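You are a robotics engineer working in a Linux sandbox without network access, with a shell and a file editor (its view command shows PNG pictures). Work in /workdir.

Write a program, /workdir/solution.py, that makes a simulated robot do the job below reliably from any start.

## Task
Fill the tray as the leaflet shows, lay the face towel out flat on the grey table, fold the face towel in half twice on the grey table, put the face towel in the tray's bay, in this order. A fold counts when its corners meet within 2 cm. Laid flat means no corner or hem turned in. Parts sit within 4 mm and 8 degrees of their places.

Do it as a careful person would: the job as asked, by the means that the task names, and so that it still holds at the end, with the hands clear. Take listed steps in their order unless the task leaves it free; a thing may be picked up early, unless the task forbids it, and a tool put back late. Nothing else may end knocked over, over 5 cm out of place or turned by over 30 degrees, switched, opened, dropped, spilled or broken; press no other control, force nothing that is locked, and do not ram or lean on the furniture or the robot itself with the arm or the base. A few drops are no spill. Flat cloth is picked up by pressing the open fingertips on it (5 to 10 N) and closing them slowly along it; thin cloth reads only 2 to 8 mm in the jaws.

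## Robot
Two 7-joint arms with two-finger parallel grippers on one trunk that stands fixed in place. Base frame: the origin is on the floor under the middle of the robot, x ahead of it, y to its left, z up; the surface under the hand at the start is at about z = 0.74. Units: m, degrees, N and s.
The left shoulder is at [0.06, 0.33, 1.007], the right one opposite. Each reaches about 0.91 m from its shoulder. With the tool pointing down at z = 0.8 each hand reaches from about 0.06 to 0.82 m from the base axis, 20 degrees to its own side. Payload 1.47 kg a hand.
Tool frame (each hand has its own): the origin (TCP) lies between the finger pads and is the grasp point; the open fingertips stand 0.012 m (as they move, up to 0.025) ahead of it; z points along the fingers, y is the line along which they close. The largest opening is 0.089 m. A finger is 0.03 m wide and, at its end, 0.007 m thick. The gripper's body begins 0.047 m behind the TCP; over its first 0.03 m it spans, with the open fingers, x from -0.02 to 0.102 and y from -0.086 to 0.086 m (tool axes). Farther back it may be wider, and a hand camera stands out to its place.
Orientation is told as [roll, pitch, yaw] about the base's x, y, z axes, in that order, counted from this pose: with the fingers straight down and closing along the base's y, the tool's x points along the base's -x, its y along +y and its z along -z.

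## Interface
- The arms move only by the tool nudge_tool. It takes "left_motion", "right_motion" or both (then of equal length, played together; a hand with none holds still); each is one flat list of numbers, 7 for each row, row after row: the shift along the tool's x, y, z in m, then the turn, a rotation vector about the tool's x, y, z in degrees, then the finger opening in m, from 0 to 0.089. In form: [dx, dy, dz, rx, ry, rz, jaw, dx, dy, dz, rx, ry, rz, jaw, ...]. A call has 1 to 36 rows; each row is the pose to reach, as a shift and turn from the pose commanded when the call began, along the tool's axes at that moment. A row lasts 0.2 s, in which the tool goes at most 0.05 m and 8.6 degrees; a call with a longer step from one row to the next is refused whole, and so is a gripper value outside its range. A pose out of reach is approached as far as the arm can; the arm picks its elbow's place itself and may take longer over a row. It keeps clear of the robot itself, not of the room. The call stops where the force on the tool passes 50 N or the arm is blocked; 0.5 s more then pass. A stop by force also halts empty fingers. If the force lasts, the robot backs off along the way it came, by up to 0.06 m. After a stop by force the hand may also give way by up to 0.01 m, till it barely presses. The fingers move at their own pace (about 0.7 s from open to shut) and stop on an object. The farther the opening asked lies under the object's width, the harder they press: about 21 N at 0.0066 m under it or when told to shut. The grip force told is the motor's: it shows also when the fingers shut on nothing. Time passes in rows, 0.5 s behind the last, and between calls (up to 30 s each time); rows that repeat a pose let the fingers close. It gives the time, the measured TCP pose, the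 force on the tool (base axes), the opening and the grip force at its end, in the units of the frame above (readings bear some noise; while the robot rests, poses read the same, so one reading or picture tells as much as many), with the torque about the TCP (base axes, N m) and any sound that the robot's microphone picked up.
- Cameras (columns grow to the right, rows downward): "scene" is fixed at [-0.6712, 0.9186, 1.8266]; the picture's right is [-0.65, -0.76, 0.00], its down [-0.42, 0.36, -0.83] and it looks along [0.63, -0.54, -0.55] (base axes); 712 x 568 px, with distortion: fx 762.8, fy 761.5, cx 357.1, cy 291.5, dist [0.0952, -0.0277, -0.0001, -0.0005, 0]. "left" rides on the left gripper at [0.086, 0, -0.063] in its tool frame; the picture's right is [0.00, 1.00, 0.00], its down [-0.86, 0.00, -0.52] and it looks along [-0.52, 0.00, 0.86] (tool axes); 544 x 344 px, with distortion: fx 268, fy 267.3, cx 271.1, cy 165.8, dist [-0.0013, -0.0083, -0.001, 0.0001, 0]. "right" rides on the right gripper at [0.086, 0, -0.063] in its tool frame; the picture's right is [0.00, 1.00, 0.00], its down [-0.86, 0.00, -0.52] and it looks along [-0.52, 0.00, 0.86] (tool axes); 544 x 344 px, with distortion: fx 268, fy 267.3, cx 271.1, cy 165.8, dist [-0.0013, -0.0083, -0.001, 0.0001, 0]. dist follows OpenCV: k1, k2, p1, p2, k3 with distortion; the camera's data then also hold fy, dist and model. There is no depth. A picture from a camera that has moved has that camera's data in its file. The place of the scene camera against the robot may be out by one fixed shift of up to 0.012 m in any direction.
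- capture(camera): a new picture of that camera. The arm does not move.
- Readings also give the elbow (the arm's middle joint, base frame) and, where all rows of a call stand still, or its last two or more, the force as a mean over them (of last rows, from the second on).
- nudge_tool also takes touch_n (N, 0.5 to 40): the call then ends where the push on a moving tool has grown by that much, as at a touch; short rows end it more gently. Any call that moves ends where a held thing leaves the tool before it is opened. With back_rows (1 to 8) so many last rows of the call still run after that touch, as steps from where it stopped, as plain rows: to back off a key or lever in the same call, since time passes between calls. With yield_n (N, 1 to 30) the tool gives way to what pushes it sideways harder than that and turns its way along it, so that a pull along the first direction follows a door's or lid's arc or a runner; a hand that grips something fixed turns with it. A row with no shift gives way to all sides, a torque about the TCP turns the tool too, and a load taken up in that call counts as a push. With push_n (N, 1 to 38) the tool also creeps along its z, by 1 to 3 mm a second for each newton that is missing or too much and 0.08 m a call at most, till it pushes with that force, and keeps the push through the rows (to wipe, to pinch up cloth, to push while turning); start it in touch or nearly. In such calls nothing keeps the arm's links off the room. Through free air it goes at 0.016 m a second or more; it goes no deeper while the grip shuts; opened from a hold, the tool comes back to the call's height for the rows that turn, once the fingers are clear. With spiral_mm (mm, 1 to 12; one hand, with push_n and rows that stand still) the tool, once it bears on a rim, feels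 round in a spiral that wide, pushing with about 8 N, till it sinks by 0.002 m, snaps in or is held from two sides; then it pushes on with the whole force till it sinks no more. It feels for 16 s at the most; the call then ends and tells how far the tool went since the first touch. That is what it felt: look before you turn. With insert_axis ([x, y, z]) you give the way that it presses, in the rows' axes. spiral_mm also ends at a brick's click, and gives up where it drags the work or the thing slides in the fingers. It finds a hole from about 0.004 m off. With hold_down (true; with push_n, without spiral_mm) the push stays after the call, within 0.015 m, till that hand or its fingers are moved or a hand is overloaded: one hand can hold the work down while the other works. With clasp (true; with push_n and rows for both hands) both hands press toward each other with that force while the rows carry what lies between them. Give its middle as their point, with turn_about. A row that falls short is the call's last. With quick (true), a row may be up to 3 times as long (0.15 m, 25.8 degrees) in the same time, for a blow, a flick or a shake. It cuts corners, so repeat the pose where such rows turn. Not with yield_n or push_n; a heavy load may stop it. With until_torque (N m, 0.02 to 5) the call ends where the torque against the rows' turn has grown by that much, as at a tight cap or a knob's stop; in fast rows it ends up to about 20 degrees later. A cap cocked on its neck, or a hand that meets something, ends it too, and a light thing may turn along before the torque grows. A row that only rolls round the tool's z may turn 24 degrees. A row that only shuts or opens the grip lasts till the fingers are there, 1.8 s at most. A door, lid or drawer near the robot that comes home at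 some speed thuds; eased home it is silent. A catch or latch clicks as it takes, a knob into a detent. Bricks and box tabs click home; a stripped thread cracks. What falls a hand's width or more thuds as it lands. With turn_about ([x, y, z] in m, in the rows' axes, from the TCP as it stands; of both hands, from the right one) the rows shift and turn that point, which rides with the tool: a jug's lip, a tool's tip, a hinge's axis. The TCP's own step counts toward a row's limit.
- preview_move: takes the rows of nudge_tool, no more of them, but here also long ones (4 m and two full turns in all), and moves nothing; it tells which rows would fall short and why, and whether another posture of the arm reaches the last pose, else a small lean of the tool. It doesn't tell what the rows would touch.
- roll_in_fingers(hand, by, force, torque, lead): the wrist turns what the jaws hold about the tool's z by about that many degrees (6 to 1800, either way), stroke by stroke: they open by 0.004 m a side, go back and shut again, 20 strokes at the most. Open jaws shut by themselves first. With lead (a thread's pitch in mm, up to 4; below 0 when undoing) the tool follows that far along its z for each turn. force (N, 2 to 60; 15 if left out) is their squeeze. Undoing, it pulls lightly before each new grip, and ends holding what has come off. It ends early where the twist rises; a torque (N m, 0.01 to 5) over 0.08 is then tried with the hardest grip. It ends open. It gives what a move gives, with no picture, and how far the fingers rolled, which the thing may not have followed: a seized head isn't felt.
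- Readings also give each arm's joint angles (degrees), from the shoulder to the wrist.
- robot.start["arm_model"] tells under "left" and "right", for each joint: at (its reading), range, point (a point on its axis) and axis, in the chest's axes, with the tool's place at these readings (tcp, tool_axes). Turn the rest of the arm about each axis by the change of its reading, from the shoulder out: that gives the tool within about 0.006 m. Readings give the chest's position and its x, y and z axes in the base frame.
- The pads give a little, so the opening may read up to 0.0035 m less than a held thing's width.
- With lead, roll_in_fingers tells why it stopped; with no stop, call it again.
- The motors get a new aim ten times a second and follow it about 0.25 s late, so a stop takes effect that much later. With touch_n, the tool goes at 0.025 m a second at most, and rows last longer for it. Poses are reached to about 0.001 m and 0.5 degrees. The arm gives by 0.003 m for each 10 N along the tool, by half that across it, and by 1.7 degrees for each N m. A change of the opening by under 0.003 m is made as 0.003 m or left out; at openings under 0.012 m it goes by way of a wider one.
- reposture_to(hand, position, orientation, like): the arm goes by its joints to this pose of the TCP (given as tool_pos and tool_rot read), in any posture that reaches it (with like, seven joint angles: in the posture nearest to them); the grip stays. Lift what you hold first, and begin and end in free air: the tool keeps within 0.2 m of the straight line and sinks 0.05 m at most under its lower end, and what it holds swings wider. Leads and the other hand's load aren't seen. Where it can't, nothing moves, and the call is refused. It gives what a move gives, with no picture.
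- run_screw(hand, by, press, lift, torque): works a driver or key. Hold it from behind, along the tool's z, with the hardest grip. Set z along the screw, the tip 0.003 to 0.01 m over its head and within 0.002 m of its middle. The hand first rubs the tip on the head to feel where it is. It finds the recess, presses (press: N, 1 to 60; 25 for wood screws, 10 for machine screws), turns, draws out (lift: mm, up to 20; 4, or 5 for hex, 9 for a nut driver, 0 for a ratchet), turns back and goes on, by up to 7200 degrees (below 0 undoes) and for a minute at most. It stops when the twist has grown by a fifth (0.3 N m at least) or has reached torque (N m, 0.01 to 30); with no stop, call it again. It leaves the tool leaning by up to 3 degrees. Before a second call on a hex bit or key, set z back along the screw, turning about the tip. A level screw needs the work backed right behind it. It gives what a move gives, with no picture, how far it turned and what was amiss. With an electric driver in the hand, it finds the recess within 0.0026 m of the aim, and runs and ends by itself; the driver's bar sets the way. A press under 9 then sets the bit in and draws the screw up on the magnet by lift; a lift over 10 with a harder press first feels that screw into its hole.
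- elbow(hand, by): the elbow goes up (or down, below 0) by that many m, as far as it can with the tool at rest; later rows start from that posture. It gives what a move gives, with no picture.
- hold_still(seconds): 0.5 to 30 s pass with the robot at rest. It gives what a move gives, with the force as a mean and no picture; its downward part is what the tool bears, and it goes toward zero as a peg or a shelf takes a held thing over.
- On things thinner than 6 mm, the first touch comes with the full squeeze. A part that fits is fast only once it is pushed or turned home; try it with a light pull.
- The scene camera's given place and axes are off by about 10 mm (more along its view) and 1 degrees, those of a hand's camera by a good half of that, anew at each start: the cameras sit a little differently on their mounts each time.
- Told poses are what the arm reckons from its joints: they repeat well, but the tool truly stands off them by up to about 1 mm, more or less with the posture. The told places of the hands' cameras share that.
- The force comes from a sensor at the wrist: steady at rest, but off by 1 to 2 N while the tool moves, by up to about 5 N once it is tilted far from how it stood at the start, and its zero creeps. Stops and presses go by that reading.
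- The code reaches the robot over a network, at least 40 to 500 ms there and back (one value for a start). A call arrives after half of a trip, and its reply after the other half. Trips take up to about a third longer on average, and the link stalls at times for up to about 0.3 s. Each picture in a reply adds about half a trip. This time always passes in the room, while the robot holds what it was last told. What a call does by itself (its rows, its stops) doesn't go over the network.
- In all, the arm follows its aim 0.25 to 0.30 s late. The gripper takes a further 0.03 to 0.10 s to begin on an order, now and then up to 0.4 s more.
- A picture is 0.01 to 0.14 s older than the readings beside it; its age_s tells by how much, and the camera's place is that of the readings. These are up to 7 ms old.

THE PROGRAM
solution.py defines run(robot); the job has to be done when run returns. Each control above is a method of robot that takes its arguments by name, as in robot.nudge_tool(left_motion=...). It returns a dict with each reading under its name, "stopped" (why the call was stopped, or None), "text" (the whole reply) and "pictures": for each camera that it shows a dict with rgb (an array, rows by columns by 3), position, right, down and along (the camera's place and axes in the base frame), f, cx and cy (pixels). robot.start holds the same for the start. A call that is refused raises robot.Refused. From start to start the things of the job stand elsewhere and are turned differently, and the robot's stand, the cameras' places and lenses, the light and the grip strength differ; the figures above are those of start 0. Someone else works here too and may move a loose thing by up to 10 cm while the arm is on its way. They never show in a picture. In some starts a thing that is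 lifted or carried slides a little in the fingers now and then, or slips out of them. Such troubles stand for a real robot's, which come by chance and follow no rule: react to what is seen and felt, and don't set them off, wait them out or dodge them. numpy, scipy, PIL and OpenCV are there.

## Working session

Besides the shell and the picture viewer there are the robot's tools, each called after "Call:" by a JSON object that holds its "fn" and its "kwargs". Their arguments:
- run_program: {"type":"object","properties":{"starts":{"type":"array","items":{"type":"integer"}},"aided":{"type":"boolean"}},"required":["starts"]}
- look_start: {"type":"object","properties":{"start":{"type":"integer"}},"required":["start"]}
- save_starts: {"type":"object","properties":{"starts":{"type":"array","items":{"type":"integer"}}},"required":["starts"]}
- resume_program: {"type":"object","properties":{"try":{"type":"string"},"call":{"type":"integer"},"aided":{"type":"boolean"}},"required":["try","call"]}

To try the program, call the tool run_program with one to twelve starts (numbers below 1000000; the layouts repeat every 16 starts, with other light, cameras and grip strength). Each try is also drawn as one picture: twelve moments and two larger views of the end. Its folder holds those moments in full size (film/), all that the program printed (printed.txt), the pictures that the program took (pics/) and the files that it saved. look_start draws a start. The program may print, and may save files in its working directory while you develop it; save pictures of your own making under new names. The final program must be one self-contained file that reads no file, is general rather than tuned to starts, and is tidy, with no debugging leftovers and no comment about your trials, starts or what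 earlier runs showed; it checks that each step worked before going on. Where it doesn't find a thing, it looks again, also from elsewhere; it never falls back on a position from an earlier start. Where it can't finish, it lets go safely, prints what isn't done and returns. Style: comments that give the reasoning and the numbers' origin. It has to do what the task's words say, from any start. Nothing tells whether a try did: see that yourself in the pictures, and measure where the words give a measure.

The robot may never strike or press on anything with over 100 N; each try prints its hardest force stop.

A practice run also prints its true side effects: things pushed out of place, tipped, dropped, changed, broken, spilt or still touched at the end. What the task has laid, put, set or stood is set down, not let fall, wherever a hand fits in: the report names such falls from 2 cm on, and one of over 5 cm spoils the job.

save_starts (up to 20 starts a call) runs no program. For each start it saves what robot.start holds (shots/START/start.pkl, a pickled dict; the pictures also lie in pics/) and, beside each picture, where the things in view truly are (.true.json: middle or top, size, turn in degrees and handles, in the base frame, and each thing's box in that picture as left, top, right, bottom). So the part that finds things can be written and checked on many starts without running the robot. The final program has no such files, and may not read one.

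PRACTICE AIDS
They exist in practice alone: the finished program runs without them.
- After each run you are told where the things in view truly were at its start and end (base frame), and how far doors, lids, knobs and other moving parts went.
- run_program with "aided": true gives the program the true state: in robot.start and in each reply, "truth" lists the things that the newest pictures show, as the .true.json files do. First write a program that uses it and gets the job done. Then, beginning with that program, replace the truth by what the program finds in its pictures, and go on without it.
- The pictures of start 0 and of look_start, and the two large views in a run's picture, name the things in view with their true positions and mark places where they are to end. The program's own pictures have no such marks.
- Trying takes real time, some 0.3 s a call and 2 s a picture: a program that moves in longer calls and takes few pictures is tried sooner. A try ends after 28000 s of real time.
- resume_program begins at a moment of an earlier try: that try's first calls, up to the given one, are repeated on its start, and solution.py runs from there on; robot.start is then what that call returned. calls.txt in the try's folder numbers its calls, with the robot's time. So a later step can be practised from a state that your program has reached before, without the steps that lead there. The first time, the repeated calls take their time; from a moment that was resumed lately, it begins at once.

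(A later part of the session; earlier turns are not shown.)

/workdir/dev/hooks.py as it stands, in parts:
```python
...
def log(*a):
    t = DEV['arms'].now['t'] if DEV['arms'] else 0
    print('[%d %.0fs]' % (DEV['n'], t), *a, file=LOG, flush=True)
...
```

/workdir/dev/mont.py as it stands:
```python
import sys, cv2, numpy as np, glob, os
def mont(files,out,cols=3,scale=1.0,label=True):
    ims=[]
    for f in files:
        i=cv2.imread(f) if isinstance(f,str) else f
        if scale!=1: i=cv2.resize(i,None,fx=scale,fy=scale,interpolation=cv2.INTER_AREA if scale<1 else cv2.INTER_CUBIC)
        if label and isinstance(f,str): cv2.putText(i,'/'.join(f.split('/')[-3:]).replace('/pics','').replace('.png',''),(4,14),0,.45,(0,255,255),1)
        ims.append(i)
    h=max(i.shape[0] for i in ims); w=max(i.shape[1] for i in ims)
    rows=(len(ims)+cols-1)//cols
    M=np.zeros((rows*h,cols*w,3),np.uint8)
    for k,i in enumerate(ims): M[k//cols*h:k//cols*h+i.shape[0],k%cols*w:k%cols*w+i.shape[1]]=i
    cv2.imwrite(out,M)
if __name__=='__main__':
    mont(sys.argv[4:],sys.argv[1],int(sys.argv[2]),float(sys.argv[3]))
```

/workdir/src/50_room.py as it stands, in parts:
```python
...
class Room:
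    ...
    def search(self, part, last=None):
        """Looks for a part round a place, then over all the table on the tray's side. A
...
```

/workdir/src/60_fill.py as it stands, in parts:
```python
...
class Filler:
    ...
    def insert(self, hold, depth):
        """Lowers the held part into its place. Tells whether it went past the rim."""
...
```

```bash
cd /workdir; for d in runs/053_start*; do echo "== $d $(grep -o 'CYCLE\|REJECT [a-z]* [0-9.]*\|FAIL [a-z]*\|UNFINISHED.*(.*)\|OUT OF THE BAY\|LOST [a-z]*\|PUT BACK\|STOP.\{30\}\|] check\|STOW.*max [0-9]*\|FOLD2.*max [0-9]*' $d/log.txt | sed 's/UNFINISHED.*(/UNF(/; s/ L2.*max//; s/STOP.*row/stop/' | tr '\n' ';')"; done
```

```text
== runs/053_start1008 stop 4 (right hand);UNF(the body oil was not found);UNF(the body oil was not found);UNF(the body oil was not found);
== runs/053_start1025 stop 9 (right hand);LOST soap;CYCLE;FOLD2 12;REJECT second 0.029;stop 9 (left hand):;stop 26 (left hand);CYCLE;FOLD2 14;STOW 14;UNF(the tray was lost from sight);CYCLE;REJECT first 0.062;CYCLE;FOLD2 12;UNF(time cap);UNF(time cap);
== runs/053_start1042 stop 5 (right hand);LOST foot;stop 4 (right hand);CYCLE;FOLD2 13;STOW 10;UNF(the tray was lost from sight);CYCLE;FOLD2 15;REJECT second 0.02;CYCLE;FOLD2 11;STOW 9;UNF(the tray was lost from sight);UNF(time cap);
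== runs/053_start1060 PUT BACK;stop 17 (right hand;LOST soap;PUT BACK;CYCLE;FOLD2 12;REJECT second 0.057;CYCLE;FOLD2 14;STOW 12;UNF(the tray was lost from sight);CYCLE;REJECT first 0.056;CYCLE;UNF(time cap);UNF(time cap);
== runs/053_start1078 PUT BACK;CYCLE;FOLD2 19;REJECT second 0.047;CYCLE;stop 19 (right hand;FAIL first;CYCLE;FOLD2 22;REJECT second 0.049;CYCLE;FOLD2 12;STOW 9;UNF(the tray was lost from sight);UNF(time cap);UNF(time cap);
== runs/053_start1096 CYCLE;FOLD2 10;STOW 12;UNF(the tray was lost from sight);stop 4 (left hand):;CYCLE;FOLD2 15;STOW 14;UNF(the tray was lost from sight);stop 21 (left hand);CYCLE;FOLD2 10;STOW 12;UNF(the tray was lost from sight);
== runs/053_start1113 CYCLE;FOLD2 16;STOW 18;] check;
== runs/053_start1130 CYCLE;FOLD2 22;REJECT second 0.056;CYCLE;FOLD2 13;STOW 13;UNF(the tray was lost from sight);CYCLE;FOLD2 11;STOW 11;UNF(the tray was lost from sight);UNF(time cap);
== runs/053_start1148 CYCLE;FOLD2 29;REJECT second 0.062;CYCLE;FOLD2 13;STOW 13;UNF(the tray was lost from sight);CYCLE;stop 25 (left hand);stop 5 (left hand):;FOLD2 136;REJECT second 0.297;UNF(time cap);UNF(time cap);
== runs/053_start1165 stop 4 (right hand);CYCLE;FOLD2 12;STOW 16;UNF(the tray was lost from sight);stop 26 (left hand);CYCLE;FOLD2 11;STOW 11;UNF(the tray was lost from sight);stop 4 (left hand):;CYCLE;FOLD2 10;STOW 10;UNF(the tray was lost from sight);
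== runs/053_start1182 stop 4 (right hand);CYCLE;REJECT first 0.053;CYCLE;stop 7 (left hand):;FAIL first;CYCLE;FOLD2 13;STOW 11;UNF(the tray was lost from sight);stop 11 (left hand);CYCLE;FOLD2 10;STOW 11;UNF(the tray was lost from sight);UNF(time cap);
== runs/053_start1199 stop 4 (right hand);stop 4 (right hand);CYCLE;REJECT first 0.017;CYCLE;FOLD2 12;STOW 11;UNF(the tray was lost from sight);CYCLE;FOLD2 13;REJECT second 0.055;CYCLE;FAIL first;CYCLE;UNF(time cap);UNF(time cap);
```

```bash
cd /workdir; grep "STOP\|TEXT\|LOW ELBOW\|NO ROOM\|PUT BACK\|LOST\|grip failed\|spiral" runs/053_start*/log.txt | sed 's/runs.053_start//; s/.log.txt//; s/; the commanded pose is now the measured one//' | cut -c1-200; python3 - <<'E'
import sys,glob,cv2,re
sys.path.insert(0,'dev')
from mont import mont
ims=[]
for d in sorted(glob.glob('runs/053_start*')):
    L=[l for l in open(d+'/log.txt') if 'CORNER' in l]
    for k,l in enumerate(L):
        m=re.search(r'miss (\d+) true (\d+)',l)
        if m and int(m[1])-int(m[2])>7: print(d[-4:],l.strip()); ims.append(cv2.imread(d+'/corner%02d.png'%(k+1)))
mont(ims,'tmp/m.png',7,1.1)
E
```

```text
1008:[35 85s] STOP stopped in row 4 (right hand): it sank and bears again, or is held from two sides
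1008:[35 85s] spiral [1.1, 0.0, 1.1]
1025:[29 66s] STOP stopped in row 9 (right hand): the held thing left the tool
1025:[29 66s] LOST soap dish {'name': 'small soap dish', 'centre': [0.658, -0.152, 0.751], 'size': [0.056, 0.056, 0.022], 'yaw': 158.0, 'tilt': 0, 'foot_top_z': [0.74, 0.762]}
1025:[280 577s] STOP stopped in row 9 (left hand): the held thing left the tool
1025:[329 686s] STOP stopped in row 26 (left hand): the held thing left the tool
1042:[53 106s] STOP stopped in row 5 (right hand): the held thing left the tool
1042:[53 106s] LOST foot soak jar {'name': 'foot soak jar', 'centre': [0.711, -0.275, 0.766], 'size': [0.038, 0.038, 0.052], 'yaw': -83.0, 'tilt': 0, 'foot_top_z': [0.74, 0.792]}
1042:[64 122s] grip failed 0.0
1042:[78 157s] spiral [1.0, -0.6, -0.8]
1042:[116 220s] STOP stopped in row 4 (right hand): it sank and bears again, or is held from two sides
1042:[116 220s] spiral [1.0, -1.8, -0.4]
1060:[43 112s] spiral [1.4, 0.8, 4.3]
1060:[43 112s] PUT BACK soap True True
1060:[63 155s] STOP stopped in row 17 (right hand): the held thing left the tool
1060:[63 155s] LOST soap {'name': 'round guest soap', 'centre': [0.39, -0.246, 0.758], 'size': [0.041, 0.041, 0.023], 'yaw': 48.0, 'tilt': 2, 'foot_top_z': [0.746, 0.771]}
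1060:[90 217s] spiral [0.0, -1.4, -0.2]
1060:[104 255s] spiral [1.4, 0.7, 12.5]
1060:[104 255s] PUT BACK lip balm True True
1078:[87 155s] PUT BACK bath foam True False
1078:[289 625s] STOP stopped in row 19 (right hand): the held thing left the tool
1096:[37 79s] grip failed 0.0
1096:[240 506s] STOP stopped in row 4 (left hand): the held thing left the tool
1096:[415 892s] STOP stopped in row 21 (left hand): the held thing left the tool
1148:[526 1161s] STOP stopped in row 25 (left hand): the arm was blocked (forearm on something outside)
1148:[528 1165s] STOP stopped in row 5 (left hand): the arm was blocked (forearm on something outside)
1165:[28 70s] grip failed 0.0
1165:[42 93s] STOP stopped in row 4 (right hand): it sank and bears again, or is held from two sides
1165:[42 93s] spiral [-0.5, 0.3, -0.8]
1165:[226 464s] STOP stopped in row 26 (left hand): the held thing left the tool
1165:[387 811s] STOP stopped in row 4 (left hand): the held thing left the tool
1182:[70 145s] STOP stopped in row 4 (right hand): it sank and bears again, or is held from two sides
1182:[70 145s] spiral [-0.7, 0.7, 0.6]
1182:[238 527s] STOP stopped in row 7 (left hand): the force on the tool passed its limit at 50 N (the readings are from after the stop); the commanded pose is now the mea
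1182:[401 893s] STOP stopped in row 11 (left hand): the held thing left the tool
1199:[67 127s] STOP stopped in row 4 (right hand): it sank and bears again, or is held from two sides
1199:[67 127s] spiral [-1.0, -0.6, -0.7]
1199:[93 170s] STOP stopped in row 4 (right hand): it sank and bears again, or is held from two sides
1199:[93 170s] spiral [-0.7, -0.8, -0.0]
1025 [269 555s]   CORNER F2 2 miss 29 true 13 top err [-28.0, -1.0] stack err [0.0, 0.0]
1025 [518 1096s]   CORNER F1 2 miss 62 true 6 top err [-56.0, -14.0] stack err [0.0, 1.0]
1060 [240 553s]   CORNER F2 2 miss 57 true 12 top err [-49.0, -7.0] stack err [-2.0, -1.0]
1060 [457 1090s]   CORNER F1 2 miss 56 true 3 top err [-55.0, -4.0] stack err [0.0, -1.0]
1078 [201 405s]   CORNER F2 2 miss 47 true 19 top err [-6.0, -27.0] stack err [-2.0, 1.0]
1078 [391 866s]   CORNER F2 2 miss 49 true 23 top err [-7.0, -30.0] stack err [-3.0, -2.0]
1130 [184 381s]   CORNER F2 2 miss 56 true 22 top err [-4.0, -34.0] stack err [-2.0, -2.0]
1148 [217 448s]   CORNER F2 2 miss 62 true 29 top err [-57.0, -8.0] stack err [-4.0, 2.0]
1182 [158 338s]   CORNER F1 2 miss 53 true 6 top err [-51.0, -0.0] stack err [1.0, -2.0]
1199 [462 1010s]   CORNER F2 2 miss 55 true 14 top err [-52.0, -5.0] stack err [-0.0, -0.0]
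```

View /workdir/tmp/m.png

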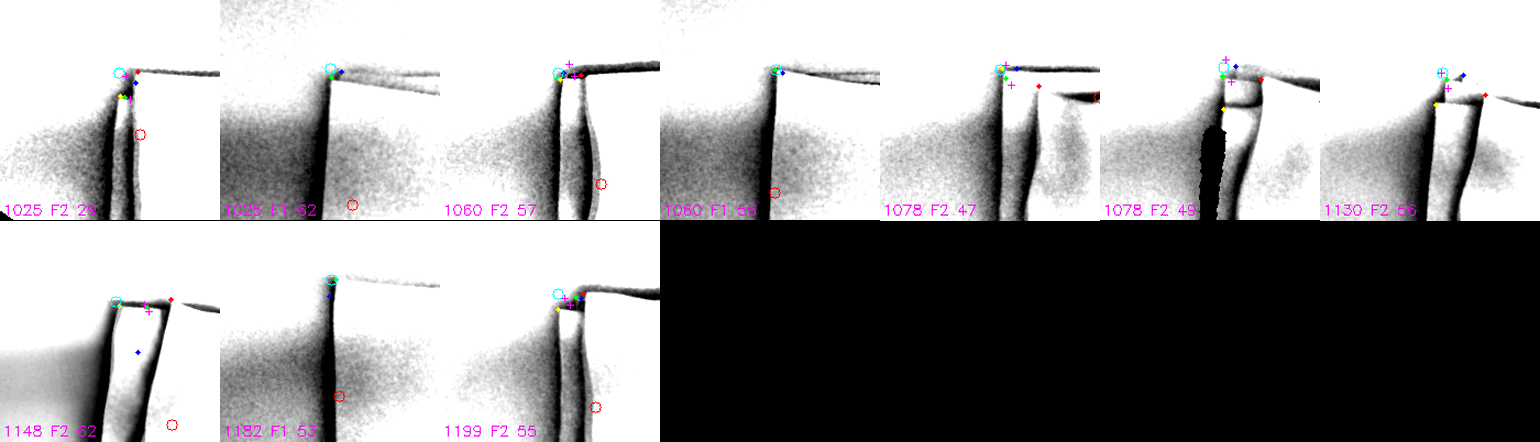

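```bash
cd /workdir; ls; wc -l src/*.py dev/*.py; cat dev/build.sh; cat dev/full.py; cat dev/hooks.py
```

```text
dev
pics
runs
shots
solution.py
src
start0
tmp
   185 src/10_geometry.py
   127 src/20_view.py
   131 src/30_robot.py
   230 src/40_things.py
   139 src/45_cloth.py
   255 src/50_room.py
   218 src/60_fill.py
   295 src/70_towel.py
   173 src/80_fold.py
    26 src/90_run.py
   158 dev/base.py
    25 dev/col.py
    23 dev/crop.py
    28 dev/e1.py
    24 dev/e10.py
     5 dev/e11.py
    26 dev/e12.py
    27 dev/e2.py
    32 dev/e3.py
    29 dev/e4.py
    29 dev/e5.py
    12 dev/e6.py
    30 dev/e7.py
    26 dev/e8.py
    17 dev/e9.py
     5 dev/f1.py
    54 dev/fit_dims.py
     1 dev/full.py
     7 dev/g1.py
    13 dev/g2.py
    19 dev/g3.py
    90 dev/g4.py
    36 dev/g5.py
     9 dev/h1.py
    15 dev/h2.py
    17 dev/h3.py
    15 dev/h4.py
    23 dev/h5.py
   105 dev/hooks.py
    25 dev/layouts.py
     9 dev/lib.py
    12 dev/load.py
     5 dev/looks.py
    25 dev/mock.py
    15 dev/mont.py
    23 dev/ov.py
    29 dev/st1.py
    18 dev/stagepics.py
     3 dev/t.py
    16 dev/view.py
  2859 total
#!/bin/sh
cd /workdir; cat src/*.py dev/hooks.py dev/$1.py > solution.py; python3 -c "import solution" && rm -f log.txt
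CAP=1; P['cap']=1300
# ======== development hooks (not part of the final program) ========
import os, pickle, time, re
LOG = open('log.txt', 'w')
_m = re.search(r'start(\d+)', os.getcwd()); START = int(_m.group(1)) if _m else 0
DEV = {'n': 0, 'truth': None, 'arms': None}
def rnd(a, n=3): return np.round(np.asarray(a, float), n).tolist()
def log(*a):
    t = DEV['arms'].now['t'] if DEV['arms'] else 0
    print('[%d %.0fs]' % (DEV['n'], t), *a, file=LOG, flush=True)
def truth():
    t = DEV['truth']
    return None if t is None else {x['name']: x for x in (t['things'] if isinstance(t, dict) else t)}
_call, _go = Arms.call, Arms.go
def call(self, control, **k):
    DEV['arms'] = self
    try:
        r = _call(self, control, **k)
    except Exception as e:
        log('REFUSED', control, e); raise
    DEV['n'] += 1
    if 'truth' in r: DEV['truth'] = r['truth']
    if control!='capture': print(DEV['n'],r['left_joint angles'],r['right_joint angles'],r['left_tool_pos'],r['right_tool_pos'],file=open('joints.txt','a'))
    for h in HANDS:
        e = r.get(h + '_elbow')
        if e is not None and control != 'capture' and e[2] < .92: log('LOW ELBOW', h, e, r[h + '_joint angles'])
    if r.get('stopped') and 'as was asked' not in r['stopped']: log('STOP', r['stopped'][:150])
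    for l in r['text'].split('\n'):
        if 'out of reach' in l or 'sound' in l.lower() or 'heard' in l.lower(): log('TEXT', l[:220], self.now['left_joint angles'] if l.startswith('left') else self.now['right_joint angles'])
    if control == 'capture':
        h = k['camera']; p = dict(r['pictures'][h]); p['truth'] = truth(); p['hand'] = h
        if h != 'scene': p['mount'] = self.mount[h].copy(); p['pose'] = tuple(self.pose(h))
        pickle.dump(p, open('p%03d_%s.pkl' % (DEV['n'], h), 'wb'))
    return r
Arms.call = call

TN=dict(zip([p.name for p in PARTS],['small soap dish','round guest soap','foot soak jar','lip balm stick','body oil bottle','bath foam bottle']))
def devpart(arms,what,part,foot,share,*more):
    T=truth(); t=T.get(TN[part.name]) if T else None
    log(what,part.name,rnd(foot),'share %.2f'%share,'' if t is None else 'true-est %s tilt %s'%(rnd((np.array(t['centre'])-UP*part.height/2-foot)*1e3,1),t.get('tilt')),*more)

def true_corners():
    T=truth(); t=T and T.get('face towel'); return None if not t else np.array(t['own_corners'])
def devtowel(arms,hand):
    C=true_corners()
    if C is None: return ''
    d=C-arms.pose(hand).tip; k=np.argmin(np.linalg.norm(d,axis=1)); return 'corner%d %s'%(k,rnd(d[k]*1e3,0))
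def devcloth(cloth,vertices=()):
    C=true_corners(); DEV['look']=DEV.get('look',0)+1
    log('LOOK',DEV['look'],'share %.2f'%cloth.share,'' if C is None else ('open',truth()['face towel']['lies_open'],'sides',rnd(np.linalg.norm(C-np.roll(C,1,0),axis=1))))
    v=cloth.views[1]; g=plan_grid(cloth.middle[:2]-.24,cloth.middle[:2]+.24,.0012,TABLE+.003)[::-1,::-1]
    ims=[np.stack([w.at(w.masked(w.rgb[...,k]),g) for k in (2,1,0)],-1) for w in cloth.views]
    im=ims[1]
    for o in (ims[0],ims[2]): im=np.where(np.isnan(im),o,im)
    im=np.ascontiguousarray(np.clip(np.nan_to_num(im)*130,0,255).astype(np.uint8)); px=lambda p:(int((g[0,0,1]-p[1])/.0012),int((g[0,0,0]-p[0])/.0012))
    cv2.polylines(im,[np.array([px(p) for p in cloth.outline[::3]])],True,(0,255,0),1)
    for i,x in enumerate(vertices):
        cv2.line(im,px(x.point),px(x.point+x.inward*.028),(255,255,255),1); cv2.putText(im,'%.2f'%x.corner,tuple(np.array(px(x.point-x.inward*.018))+[-14,4]),0,.42,(0,0,0),1,cv2.LINE_AA)
        print(START,DEV['look'],rnd(cloth.notes[i],1),round(x.corner,2),None if C is None else round(1e3*min(span(c-x.point) for c in C)),file=open('vertices.txt','a'))
    for c in ([] if C is None else C): cv2.circle(im,px(c),4,(0,255,255),1)
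    cv2.putText(im,'%d/%d %.2f'%(START,DEV['look'],cloth.share),(3,392),0,.6,(0,255,255),2); cv2.imwrite('look%02d.png'%DEV['look'],im)

def restore(robot,folder):
    import glob,ast
    a=Arms(robot); DEV['truth']=robot.start.get('truth'); DEV['arms']=a; room=Room(a)
    for h in HANDS: a.mount[h][:]=pickle.load(open(sorted(glob.glob('/workdir/runs/%s/p*_%s.pkl'%(folder,h)))[-1],'rb'))['mount']
    m=re.search(r'tray (\[.*?\]) edge (\S+) leaflet (\[.*?\])',open('/workdir/runs/%s/log.txt'%folder).read())
    room.tray=Spot(*ast.literal_eval(m[1])); room.edge=float(m[2]); room.leaflet=Spot(*ast.literal_eval(m[3]))
    return a,room
def counter():
    f='/workdir/tmp/counter'; n=int(open(f).read()); open(f,'w').write(str(n+1)); return n
P={}
def name_corners(flat):
    DEV["spin"]=0
    C=true_corners()
    if C is not None: DEV['order']=[int(np.argmin([span(c-f) for c in C])) for f in flat]; DEV['flat']=C[DEV['order']]
def layers(tag,n=2):
    C=true_corners()
    if C is None or 'order' not in DEV: return
    nr,fr,fl,nl=C[DEV['order']]; mm=lambda v:[int(round(x*1e3)) for x in v]
    if n==1: log(tag,'R',mm(nr-fr),'L',mm(nl-fl))
    else:
        S=[fl,nl,nr,fr] if not P.get('M') else [nl,fl,fr,nr]; R=turn(UP*DEV.get('spin',0)); log(tag,*sum([['L%d'%(k+1),mm((S[k]-S[0])@R)] for k in (1,2,3)],[]),'max %d'%(1e3*max(span(p-q) for p in S for q in S)))
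REC=[]
def rec(**k):
    C=true_corners(); k.update(start=START,n=DEV['n'],P=dict(P),spin=DEV.get('spin',0),true=None if C is None or 'order' not in DEV else C[DEV['order']],order=DEV.get('order')); REC.append(k); pickle.dump(REC,open('rec.pkl','wb'))
_look=Spreader.look
def look(self,*a):
    if self.arms.now['t']>P.get('cap',640) and 'CAP' in globals(): raise Unfinished('time cap')
    return _look(self,*a)
Spreader.look=look
def devlayers(n,floor): layers('FOLD1' if n==2 else 'STOW' if floor else 'FOLD2',1 if n==2 else 2)
def devcorner(v,c,out,met,n,floor,k,miss):
    DEV['cn']=DEV.get('cn',0)+1; C=true_corners()
    g=plan_grid(c[:2]-[.07,.05],c[:2]+[.03,.05],.0005,c[2])[::-1,::-1]
    im=np.nan_to_num(v.at(v.masked(v.rgb.mean(2)),g)); m=np.median(im[100:,60:140]); im=np.clip((im/m-.55)*330,0,255).astype(np.uint8); im=cv2.cvtColor(im,cv2.COLOR_GRAY2BGR)
    px=lambda p:(int((g[0,0,1]-p[1])/.0005),int((g[0,0,0]-p[0])/.0005)); txt=''
    if C is not None and 'order' in DEV:
        T=C[DEV['order']]; TP=v.on_plane(v.project(T),c[2]); ks=(2,3,0,1) if n==4 else (2,3) if k==2 else (1,0)
        for j,col in zip(ks,((255,0,0),(0,255,0),(0,255,255),(0,0,255))): cv2.circle(im,px(TP[j]),2,col,-1)
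        S=T[list(ks)]; txt='true %.0f top err %s stack err %s'%(1e3*max(span(p-q) for p in S for q in S),rnd(out@(met[-2]-S[-1])*1e3,0),rnd(((met[-1]-S)@out.T).min(0)*1e3,0))
    cv2.circle(im,px(met[-2]),5,(0,0,255),1); cv2.circle(im,px(met[-1]),5,(255,255,0),1)
    for p in met[:-2]: cv2.drawMarker(im,px(p),(255,0,255),cv2.MARKER_CROSS,6)
    cv2.putText(im,'%d %s %.0f'%(START,'F1' if n==2 else 'bay' if floor else 'F2',miss*1e3),(2,195),0,.45,(255,0,255),1); cv2.imwrite('corner%02d.png'%DEV['cn'],im)
    log('  CORNER','F1' if n==2 else 'bay' if floor else 'F2',k,'miss %.0f'%(miss*1e3),txt)
    rec(stage='corner',layers=n,floor=floor,k=k,met=list(met),out=out,corner=c)
```

```bash
cd /workdir; cat src/10_geometry.py src/20_view.py
```

```text
from collections import namedtuple
from functools import cached_property

import cv2
import numpy as np
from scipy import ndimage
from scipy.optimize import least_squares
from scipy.spatial.transform import Rotation

# ---------------------------------------------------------------------------------------
# Geometry. Metres and degrees in the robot's base frame unless said otherwise.
# ---------------------------------------------------------------------------------------

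TABLE = 0.74                                  # height of the table top, from the job's data
UP = np.array([0.0, 0.0, 1.0])
HANDS = ("left", "right")
OTHER = {"left": "right", "right": "left"}
SHOULDER = {"left": np.array([0.06, 0.33, 1.007]), "right": np.array([0.06, -0.33, 1.007])}
FINGERS_DOWN = np.diag([-1.0, 1.0, -1.0])     # the tool's axes at roll = pitch = yaw = 0
OPEN = 0.089
CAMERA_AT = np.array([0.086, 0.0, -0.063])    # a hand's camera in its tool frame
CAMERA_PITCH = 31.3                           # its view against the fingers: asin(0.52)

# A hand's pose, told by the point midway between the fingertips: they touch things first.
Pose = namedtuple("Pose", "tip axes jaw")


class Unfinished(Exception):
    """A step cannot be done; the text says why."""


def best_of(options):
    """The option whose first entry, its score, is the highest."""
    return max(options, key=lambda option: option[0])


def unit(v):
    return np.asarray(v, float) / max(np.linalg.norm(v), 1e-12)


def level(v):
    """The horizontal part of a vector."""
    return np.array([v[0], v[1], 0.0])


def at_height(p, z):
    return np.array([p[0], p[1], z])


def span(v):
    """Horizontal length."""
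    return float(np.hypot(v[0], v[1]))


def heading(degrees):
    return np.array([np.cos(np.radians(degrees)), np.sin(np.radians(degrees)), 0.0])


def bearing(v):
    return float(np.degrees(np.arctan2(v[1], v[0])))


def wrap(degrees):
    return (degrees + 180.0) % 360.0 - 180.0


def turn(vector):
    """Rotation matrix of a rotation vector in degrees."""
    return Rotation.from_rotvec(vector, degrees=True).as_matrix()


def leaned(axes, by, toward):
    """The same tool axes with the fingers swung from straight down toward a bearing."""
    return turn(np.cross(heading(toward), UP) * by) @ axes


def facing(yaw, lean=0.0, toward=0.0):
    """Tool axes with the camera looking along the bearing yaw and the jaws closing across it."""
    return leaned(turn(UP * yaw) @ FINGERS_DOWN, lean, toward)


def yaw_and_swing(axes):
    """Splits tool axes into a yaw about the vertical and the swing (rotation vector) after it."""
    pivot = np.cross(-UP, axes[:, 2])
    swing = unit(pivot) * np.degrees(np.arctan2(np.linalg.norm(pivot), -axes[2, 2]))
    return bearing(turn(-swing) @ -axes[:, 0]), swing


def tip_lead(jaw):
    """How far the fingertips stand ahead of the TCP. They swing on 55 mm links, which gives
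    the stated 12 mm when open and 25 mm at most."""
    return np.sqrt(0.055 ** 2 - (jaw / 2 - 0.0086) ** 2) - 0.030


def tcp_of(pose):
    return pose.tip - pose.axes[:, 2] * tip_lead(pose.jaw)


def opened(pose, jaw):
    """The pose after the jaws alone have moved: the TCP stays, the fingertips swing."""
    return Pose(tcp_of(pose) + pose.axes[:, 2] * tip_lead(jaw), pose.axes, jaw)


def raised(pose, by):
    return pose._replace(tip=pose.tip + UP * by)


def at_least(pose, z):
    return raised(pose, max(0.0, z - pose.tip[2]))


def stretch_of(hand, pose):
    """From the shoulder to the wrist joint, which by the arm model lies 0.247 behind the TCP
    and 0.076 off the tool's axis."""
    along = pose.axes[:, 2]
    v = tcp_of(pose) - 0.247 * along - SHOULDER[hand]
    axial = v @ along
    return np.hypot(axial, np.linalg.norm(v - axial * along) - 0.076)


def in_reach(hand, pose):
    """The elbow allows a stretch of 0.12 to 0.649; near both ends the arm moves badly."""
    return 0.17 < stretch_of(hand, pose) < 0.632


def wrist_twist(hand, pose):
    """The yaw against the arm's own bearing, 0 to 360: the last joint ends near 0 and 360."""
    return (yaw_and_swing(pose.axes)[0] - bearing(pose.tip - SHOULDER[hand])) % 360.0


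def twist_ok(hand, pose, margin=25.0):
    return margin < wrist_twist(hand, pose) < 360.0 - margin


def reaching(hand, tip, axes, jaw):
    """The pose asked for, leaned from or toward the shoulder just as far as the reach needs."""
    tip = np.asarray(tip, float)
    way = -1 if stretch_of(hand, Pose(tip, axes, jaw)) < 0.4 else 1
    for lean in range(0, 66):
        pose = Pose(tip, leaned(axes, way * lean, bearing(tip - SHOULDER[hand])), jaw)
        if in_reach(hand, pose):
            break
    return pose


def drawn_in(hand, pose):
    """A pose on the way somewhere, shifted level toward the shoulder as far as the reach needs."""
    for _ in range(30):
        if stretch_of(hand, pose) < 0.632:
            break
        pose = pose._replace(tip=pose.tip + 0.005 * unit(level(SHOULDER[hand] - pose.tip)))
    return pose


def looking(hand, target, distance, yaw):
    """The pose that shows a target to a hand's camera from straight above, or else swung round
    the target toward or away from the shoulder as far as an easy reach needs."""
    target = np.asarray(target, float)
    axes = facing(yaw, CAMERA_PITCH, yaw + 180.0)
    offset = UP * distance + axes @ (UP * tip_lead(OPEN) - CAMERA_AT)
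    for by in sorted(range(-40, 61, 2), key=abs):
        swing = leaned(np.eye(3), by, bearing(target - SHOULDER[hand]))
        pose = Pose(target + swing @ offset, swing @ axes, OPEN)
        if 0.27 < stretch_of(hand, pose) < 0.62:
            break
    return pose


def hand_balls(pose):
    """Centres and radii of balls that cover a gripper, as the other hand's camera shows it:
    x, y in the tool's axes, distance behind the fingertips, radius."""
    pad, link = pose.jaw / 2 + 0.006, 0.05 + 0.3 * pose.jaw
    paired = [(x, pad, back, 0.007) for x in (-0.008, 0.008) for back in (0.007, 0.02, 0.033)]
    paired += [(0, pad + 0.002, 0.047, 0.013), (0, (pad + link) / 2, 0.062, 0.011),
               (0, link, 0.078, 0.011), (0, 0.028, 0.089, 0.028), (0, 0.02, 0.13, 0.036)]
    single = [(0, 0, 0.089, 0.028), (0, 0, 0.18, 0.046), (0, 0, 0.24, 0.06),     # palm, wrist
              (-0.04, 0, 0.12, 0.025), (0.06, 0, 0.125, 0.012), (0.095, 0, 0.097, 0.023)]
    balls = np.vstack([paired, np.array(paired) * [1, -1, 1, 1], single])
    return pose.tip + (balls[:, :3] * [1, 1, -1]) @ pose.axes.T, balls[:, 3]


def hands_gap(one, other):
    (centres, radii), (others, their_radii) = hand_balls(one), hand_balls(other)
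    return float((np.linalg.norm(centres[:, None] - others, axis=2) - radii[:, None] - their_radii).min())


# ---------------------------------------------------------------------------------------
# Pictures
# ---------------------------------------------------------------------------------------

# A tint is (ln red/green, ln blue/green) against the grey of the table, which takes out both
# shade and the camera's colour cast. Each stuff has a range of hues (the tint's angle, in
# degrees) and of strengths (its length), set round the tint that it shows in the pictures.
STUFF = {
    "wood": ((-74, -54), (0.25, 0.85)),       # (0.22, -0.45)
    "yellow": ((-92, -75), (0.50, 2.00)),     # (0.13, -0.76)
    "pink": ((-12, 28), (0.30, 1.20)),        # (0.52, 0.08)
    "orange": ((-64, -30), (0.72, 2.50)),     # (0.61, -0.77)
    "green": ((-160, -110), (0.35, 1.50)),    # (-0.48, -0.53)
    "blue": ((110, 150), (0.28, 1.20)),       # (-0.30, 0.35)
    "grey": ((-180, 180), (0.00, 0.13)),
}


def sample(image, pixels):
    """The image between its pixels; NaN outside it."""
    flat = np.asarray(pixels, np.float32).reshape(-1, 2)
    values = ndimage.map_coordinates(image, flat.T[::-1], np.float32, order=1, cval=np.nan)
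    return values.reshape(np.shape(pixels)[:-1])


class View:
    """One picture of a hand's camera. mount is that camera's error on its mount (a shift and
    a rotation vector in its own axes); it is shared, so older views gain from a calibration."""

    def __init__(self, picture, mount, pose):
        self.mount, self.pose = mount, pose
        self.told_place = np.asarray(picture["position"], float)
        told = np.column_stack([picture[k] for k in ("right", "down", "along")])
        self.told_axes = Rotation.from_matrix(told).as_matrix()
        self.focal = np.array([picture["f"], picture.get("fy", picture["f"])])
        self.centre = np.array([picture["cx"], picture["cy"]])
        self.dist = np.asarray(picture.get("dist", np.zeros(5)), float)

        # Exposure and cast change with each picture. The table is the commonest near-grey
        # in it; no cast is stronger than 0.16, and the 2 levels added calm the darkest pixels.
        rgb = np.asarray(picture["rgb"], np.float32) + 2.0
        few = rgb[::4, ::4].reshape(-1, 3)
        cast = np.log(few[:, ::2] / few[:, 1:2]) - [0.02, -0.06]
        greys = few[(np.abs(cast).max(1) < 0.16) & (few[:, 1] > 50)]
        self.rgb = rgb / (np.median(greys, 0) if len(greys) > 200 else np.float32(120.0))
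        smooth = cv2.GaussianBlur(self.rgb, (0, 0), 0.8)
        self.light, self.white = smooth.mean(2), smooth.min(2)
        self.warmth = smooth[..., 0] - smooth[..., 2]
        red, blue = (np.log(smooth[..., k] / smooth[..., 1]) for k in (0, 2))
        self.hue, self.strength = np.degrees(np.arctan2(blue, red)), np.hypot(red, blue)

        # The hand's own fingers: black, and reaching in from the picture's lower edge. In their
        # darkest parts the tint is mere grain.
        dark = (self.light < 0.3) | (self.light < 0.42) & (self.strength < 0.22)
        dark[:len(dark) // 2] = False
        parts = ndimage.label(ndimage.binary_opening(dark, iterations=2))[0]
        fingers = np.isin(parts, parts[-3]) & (parts > 0)
        self.hidden = ndimage.binary_dilation(ndimage.binary_fill_holes(fingers), iterations=4)

    def masked(self, image):
        return np.where(self.hidden, np.float32(np.nan), image.astype(np.float32))

    def shows(self, stuff):
        """1 where the picture has that stuff's colour, 0 where not, NaN behind the fingers."""
        (low, high), (weak, strong) = STUFF[stuff]
        return self.masked((self.hue >= low) & (self.hue <= high) & (self.light > 0.12)
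                           & (self.strength >= weak) & (self.strength <= strong))

    @cached_property
    def purple(self):
        """0 on the table, 1 on the towel, whose tint is (0.18, 0.35). Half-way is its edge."""
        share = np.clip(self.strength * np.cos(np.radians(self.hue - 63)) / 0.39, 0, 1)
        return self.masked(share * (np.abs(self.hue - 63) < 40))

    def frame(self, mount=None):
        mount = self.mount if mount is None else mount
        return self.told_place + self.told_axes @ mount[:3], self.told_axes @ turn(mount[3:])

    @property
    def place(self):
        return self.frame()[0]

    def project(self, points, mount=None):
        """Pixels of points (any shape, last axis xyz)."""
        place, axes = self.frame(mount)
        local = (np.asarray(points) - place) @ axes
        depth = np.maximum(local[..., 2], 1e-3)
        x, y = local[..., 0] / depth, local[..., 1] / depth
        k1, k2, p1, p2, k3 = self.dist
        r2 = np.minimum(x * x + y * y, 2.0)   # the lens model only holds inside the picture
        radial = 1 + r2 * (k1 + r2 * (k2 + r2 * k3))
        bent = [x * radial + 2 * p1 * x * y + p2 * (r2 + 2 * x * x),
                y * radial + 2 * p2 * x * y + p1 * (r2 + 2 * y * y)]
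        return np.stack(bent, -1) * self.focal + self.centre

    def on_plane(self, pixels, z):
        """Where the rays of pixels meet the level plane at height z."""
        pixels = np.asarray(pixels, float)
        ideal = cv2.undistortPoints(((pixels - self.centre) / self.focal).reshape(-1, 1, 2),
                                    np.eye(3), self.dist).reshape(-1, 2)
        place, axes = self.frame()
        rays = np.column_stack([ideal, np.ones(len(ideal))]) @ axes.T
        reach = (z - place[2]) / np.minimum(rays[:, 2], -1e-3)
        return (place + rays * reach[:, None]).reshape(pixels.shape[:-1] + (3,))

    def at(self, image, points):
        """The image's values where points appear in it."""
        return sample(image, self.project(points))

    def edges(self, image, points, outward, reach, least):
        """Looks up to reach pixels to both sides of a model's level edge for the steepest
        outward fall of the image, if it is at least that much a pixel. Gives which points
        have one, its pixel, and the edge's normal in the picture."""
        here = self.project(points)
        along = self.project(points + 1e-4 * np.cross(UP, outward)) - here
        normal = along[:, ::-1] * [1, -1] / np.linalg.norm(along, axis=1, keepdims=True)
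        normal *= np.sign(np.sum(normal * (self.project(points + 1e-4 * outward) - here), 1))[:, None]
        offsets = np.arange(-reach - 1, reach + 1.1, 0.5)
        profile = sample(self.masked(image), here[:, None] + normal[:, None] * offsets[:, None])
        fall = np.nan_to_num(profile[:, :-2] - profile[:, 2:])
        best = 1 + np.argmax(fall[:, 1:-1] * np.exp(-(offsets[2:-2] / reach) ** 2), 1)
        before, peak, after = (fall[np.arange(len(best)), best + k] for k in (-1, 0, 1))
        nudge = np.clip((after - before) / np.maximum(4 * peak - 2 * before - 2 * after, 1e-6), -1, 1)
        found = (peak > least) & np.isfinite(profile[:, np.abs(offsets) <= 4]).all(1)
        return found, here + normal * (offsets[best + 1] + 0.5 * nudge)[:, None], normal
```

```bash
cd /workdir; cat src/30_robot.py
```

```text
# ---------------------------------------------------------------------------------------
# Moving
# ---------------------------------------------------------------------------------------

class Arms:
    """Moves the hands through absolute poses and keeps the newest readings."""

    def __init__(self, robot):
        self.robot = robot
        self.now = robot.start
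        self.jaw = {hand: min(OPEN, self.now[hand + "_width"]) for hand in HANDS}
        self.shut = {hand: False for hand in HANDS}   # squeezing, whatever the poses' jaw says
        self.mount = {hand: np.zeros(6) for hand in HANDS}

    def call(self, control, **arguments):
        reply = getattr(self.robot, control)(**arguments)
        if "left_tool_pos" in reply:
            self.now = reply
        return reply

    def width(self, hand):
        return self.now[hand + "_width"]

    def force(self, hand):
        return np.array(self.now.get(hand + "_mean force", self.now[hand + "_ft_force"]))

    def pose(self, hand):
        """The measured pose, with the opening last asked for."""
        turned = Rotation.from_euler("xyz", self.now[hand + "_tool_rot"], degrees=True)
        axes = turned.as_matrix() @ FINGERS_DOWN
        tip = self.now[hand + "_tool_pos"] + axes[:, 2] * tip_lead(self.jaw[hand])
        return Pose(tip, axes, self.jaw[hand])

    def look(self, hand):
        picture = self.call("capture", camera=hand)["pictures"][hand]
        return View(picture, self.mount[hand], self.pose(hand))

    def play(self, rows, **options):
        """Sends rows (hand: poses) as they are, as shifts and turns from the present pose."""
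        for hand, poses in rows.items():
            here = self.pose(hand)
            flat = []
            for pose in poses:
                flat += list(here.axes.T @ (tcp_of(pose) - tcp_of(here)))
                flat += list(Rotation.from_matrix(here.axes.T @ pose.axes).as_rotvec(degrees=True))
                flat.append(0.0 if self.shut[hand] else min(max(pose.jaw, 0.0), OPEN))
            options[hand + "_motion"] = [float(v) for v in flat]
        reply = self.call("nudge_tool", **options)
        for hand, poses in rows.items():
            self.jaw[hand] = poses[-1].jaw
        return reply

    def legs(self, hand, ways):
        """Each leg to the ways as (start, end, start yaw, end yaw). The yaws are counted on,
        so that the hand turns the way round that its last joint allows."""
        start = self.pose(hand)
        joint = self.now[hand + "_joint angles"][6] * (1 if hand == "left" else -1)
        rough = bearing(start.tip - SHOULDER[hand]) + 180.0 + joint
        yaw = rough + wrap(yaw_and_swing(start.axes)[0] - rough)
        for end in ways:
            goal = bearing(end.tip - SHOULDER[hand]) + wrist_twist(hand, end)
            if abs(wrap(goal - yaw)) < 20.0:
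                goal = yaw + wrap(goal - yaw)
            yield start, end, yaw, goal
            start, yaw = end, goal

    def rows(self, ways, step=0.04, twist=8.0):
        """Rows that take the hands together through their ways (hand: pose or list of poses)
        by at most step metres and twist degrees each."""
        ways = {hand: [w] if isinstance(w, Pose) else w for hand, w in ways.items()}
        rows = {hand: [] for hand in ways}
        for together in zip(*[self.legs(hand, w) for hand, w in ways.items()]):
            count = 1
            for start, end, yaw, goal in together:
                swing = np.linalg.norm(yaw_and_swing(end.axes)[1] - yaw_and_swing(start.axes)[1])
                angle = abs(goal - yaw) + swing
                length = max(np.linalg.norm(end.tip - start.tip),
                             np.linalg.norm(tcp_of(end) - tcp_of(start)))
                count = max(count, int(np.ceil(max(length / step, angle / twist) - 1e-6)))
            for hand, (start, end, yaw, goal) in zip(ways, together):
                first, last = yaw_and_swing(start.axes)[1], yaw_and_swing(end.axes)[1]
                for f in np.arange(1, count + 1) / count:
                    axes = turn(first + f * (last - first)) @ facing(yaw + f * (goal - yaw))
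                    rows[hand].append(Pose(start.tip + f * (end.tip - start.tip), axes,
                                           start.jaw + f * (end.jaw - start.jaw)))
        return rows

    def go(self, ways, step=0.04, twist=8.0, **options):
        """Moves the hands through their ways. Tells whether they got there unstopped."""
        rows = self.rows(ways, step, twist)
        total = len(next(iter(rows.values())))
        for part in np.array_split(np.arange(total), -(-total // 36)):   # 36 rows fit a call
            reply = self.play({hand: [r[i] for i in part] for hand, r in rows.items()}, **options)
            if reply["stopped"] or not all(self.near(h, r[part[-1]]) for h, r in rows.items()):
                return False
        return True

    def grip(self, hand, width):
        """Shuts the jaws on something about that wide. Tells whether they hold it."""
        self.shut[hand] = True
        self.play({hand: [opened(self.pose(hand), width)]})
        return self.holds(hand, width)

    def holds(self, hand, width):
        return -0.005 < self.width(hand) - width < 0.003   # the pads give by up to 3.5 mm

    def release(self, hand, jaw):
        self.shut[hand] = False
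        self.play({hand: [opened(self.pose(hand), jaw)]})

    def wound(self, hand):
        """Whether the upper arm has swung over backward. The first joint's range then ends
        just where the arm points ahead."""
        return abs(self.now[hand + "_joint angles"][0]) > 115

    def unwind(self, hand, pose):
        """Goes to a pose by the joints, into the plain posture: elbow up, nothing twisted."""
        angles = Rotation.from_matrix(pose.axes @ FINGERS_DOWN).as_euler("xyz", degrees=True)
        try:
            self.call("reposture_to", hand=hand, position=[float(v) for v in tcp_of(pose)],
                      orientation=[float(v) for v in angles],
                      like=[0.0, 20.0, 0.0, 110.0, 0.0, 80.0, 0.0])
        except self.robot.Refused:
            pass

    def near(self, hand, pose, within=0.012, degrees=3.0):
        here = self.pose(hand)
        angle = np.degrees(Rotation.from_matrix(here.axes.T @ pose.axes).magnitude())
        return np.linalg.norm(here.tip - pose.tip) < within and angle < degrees
```

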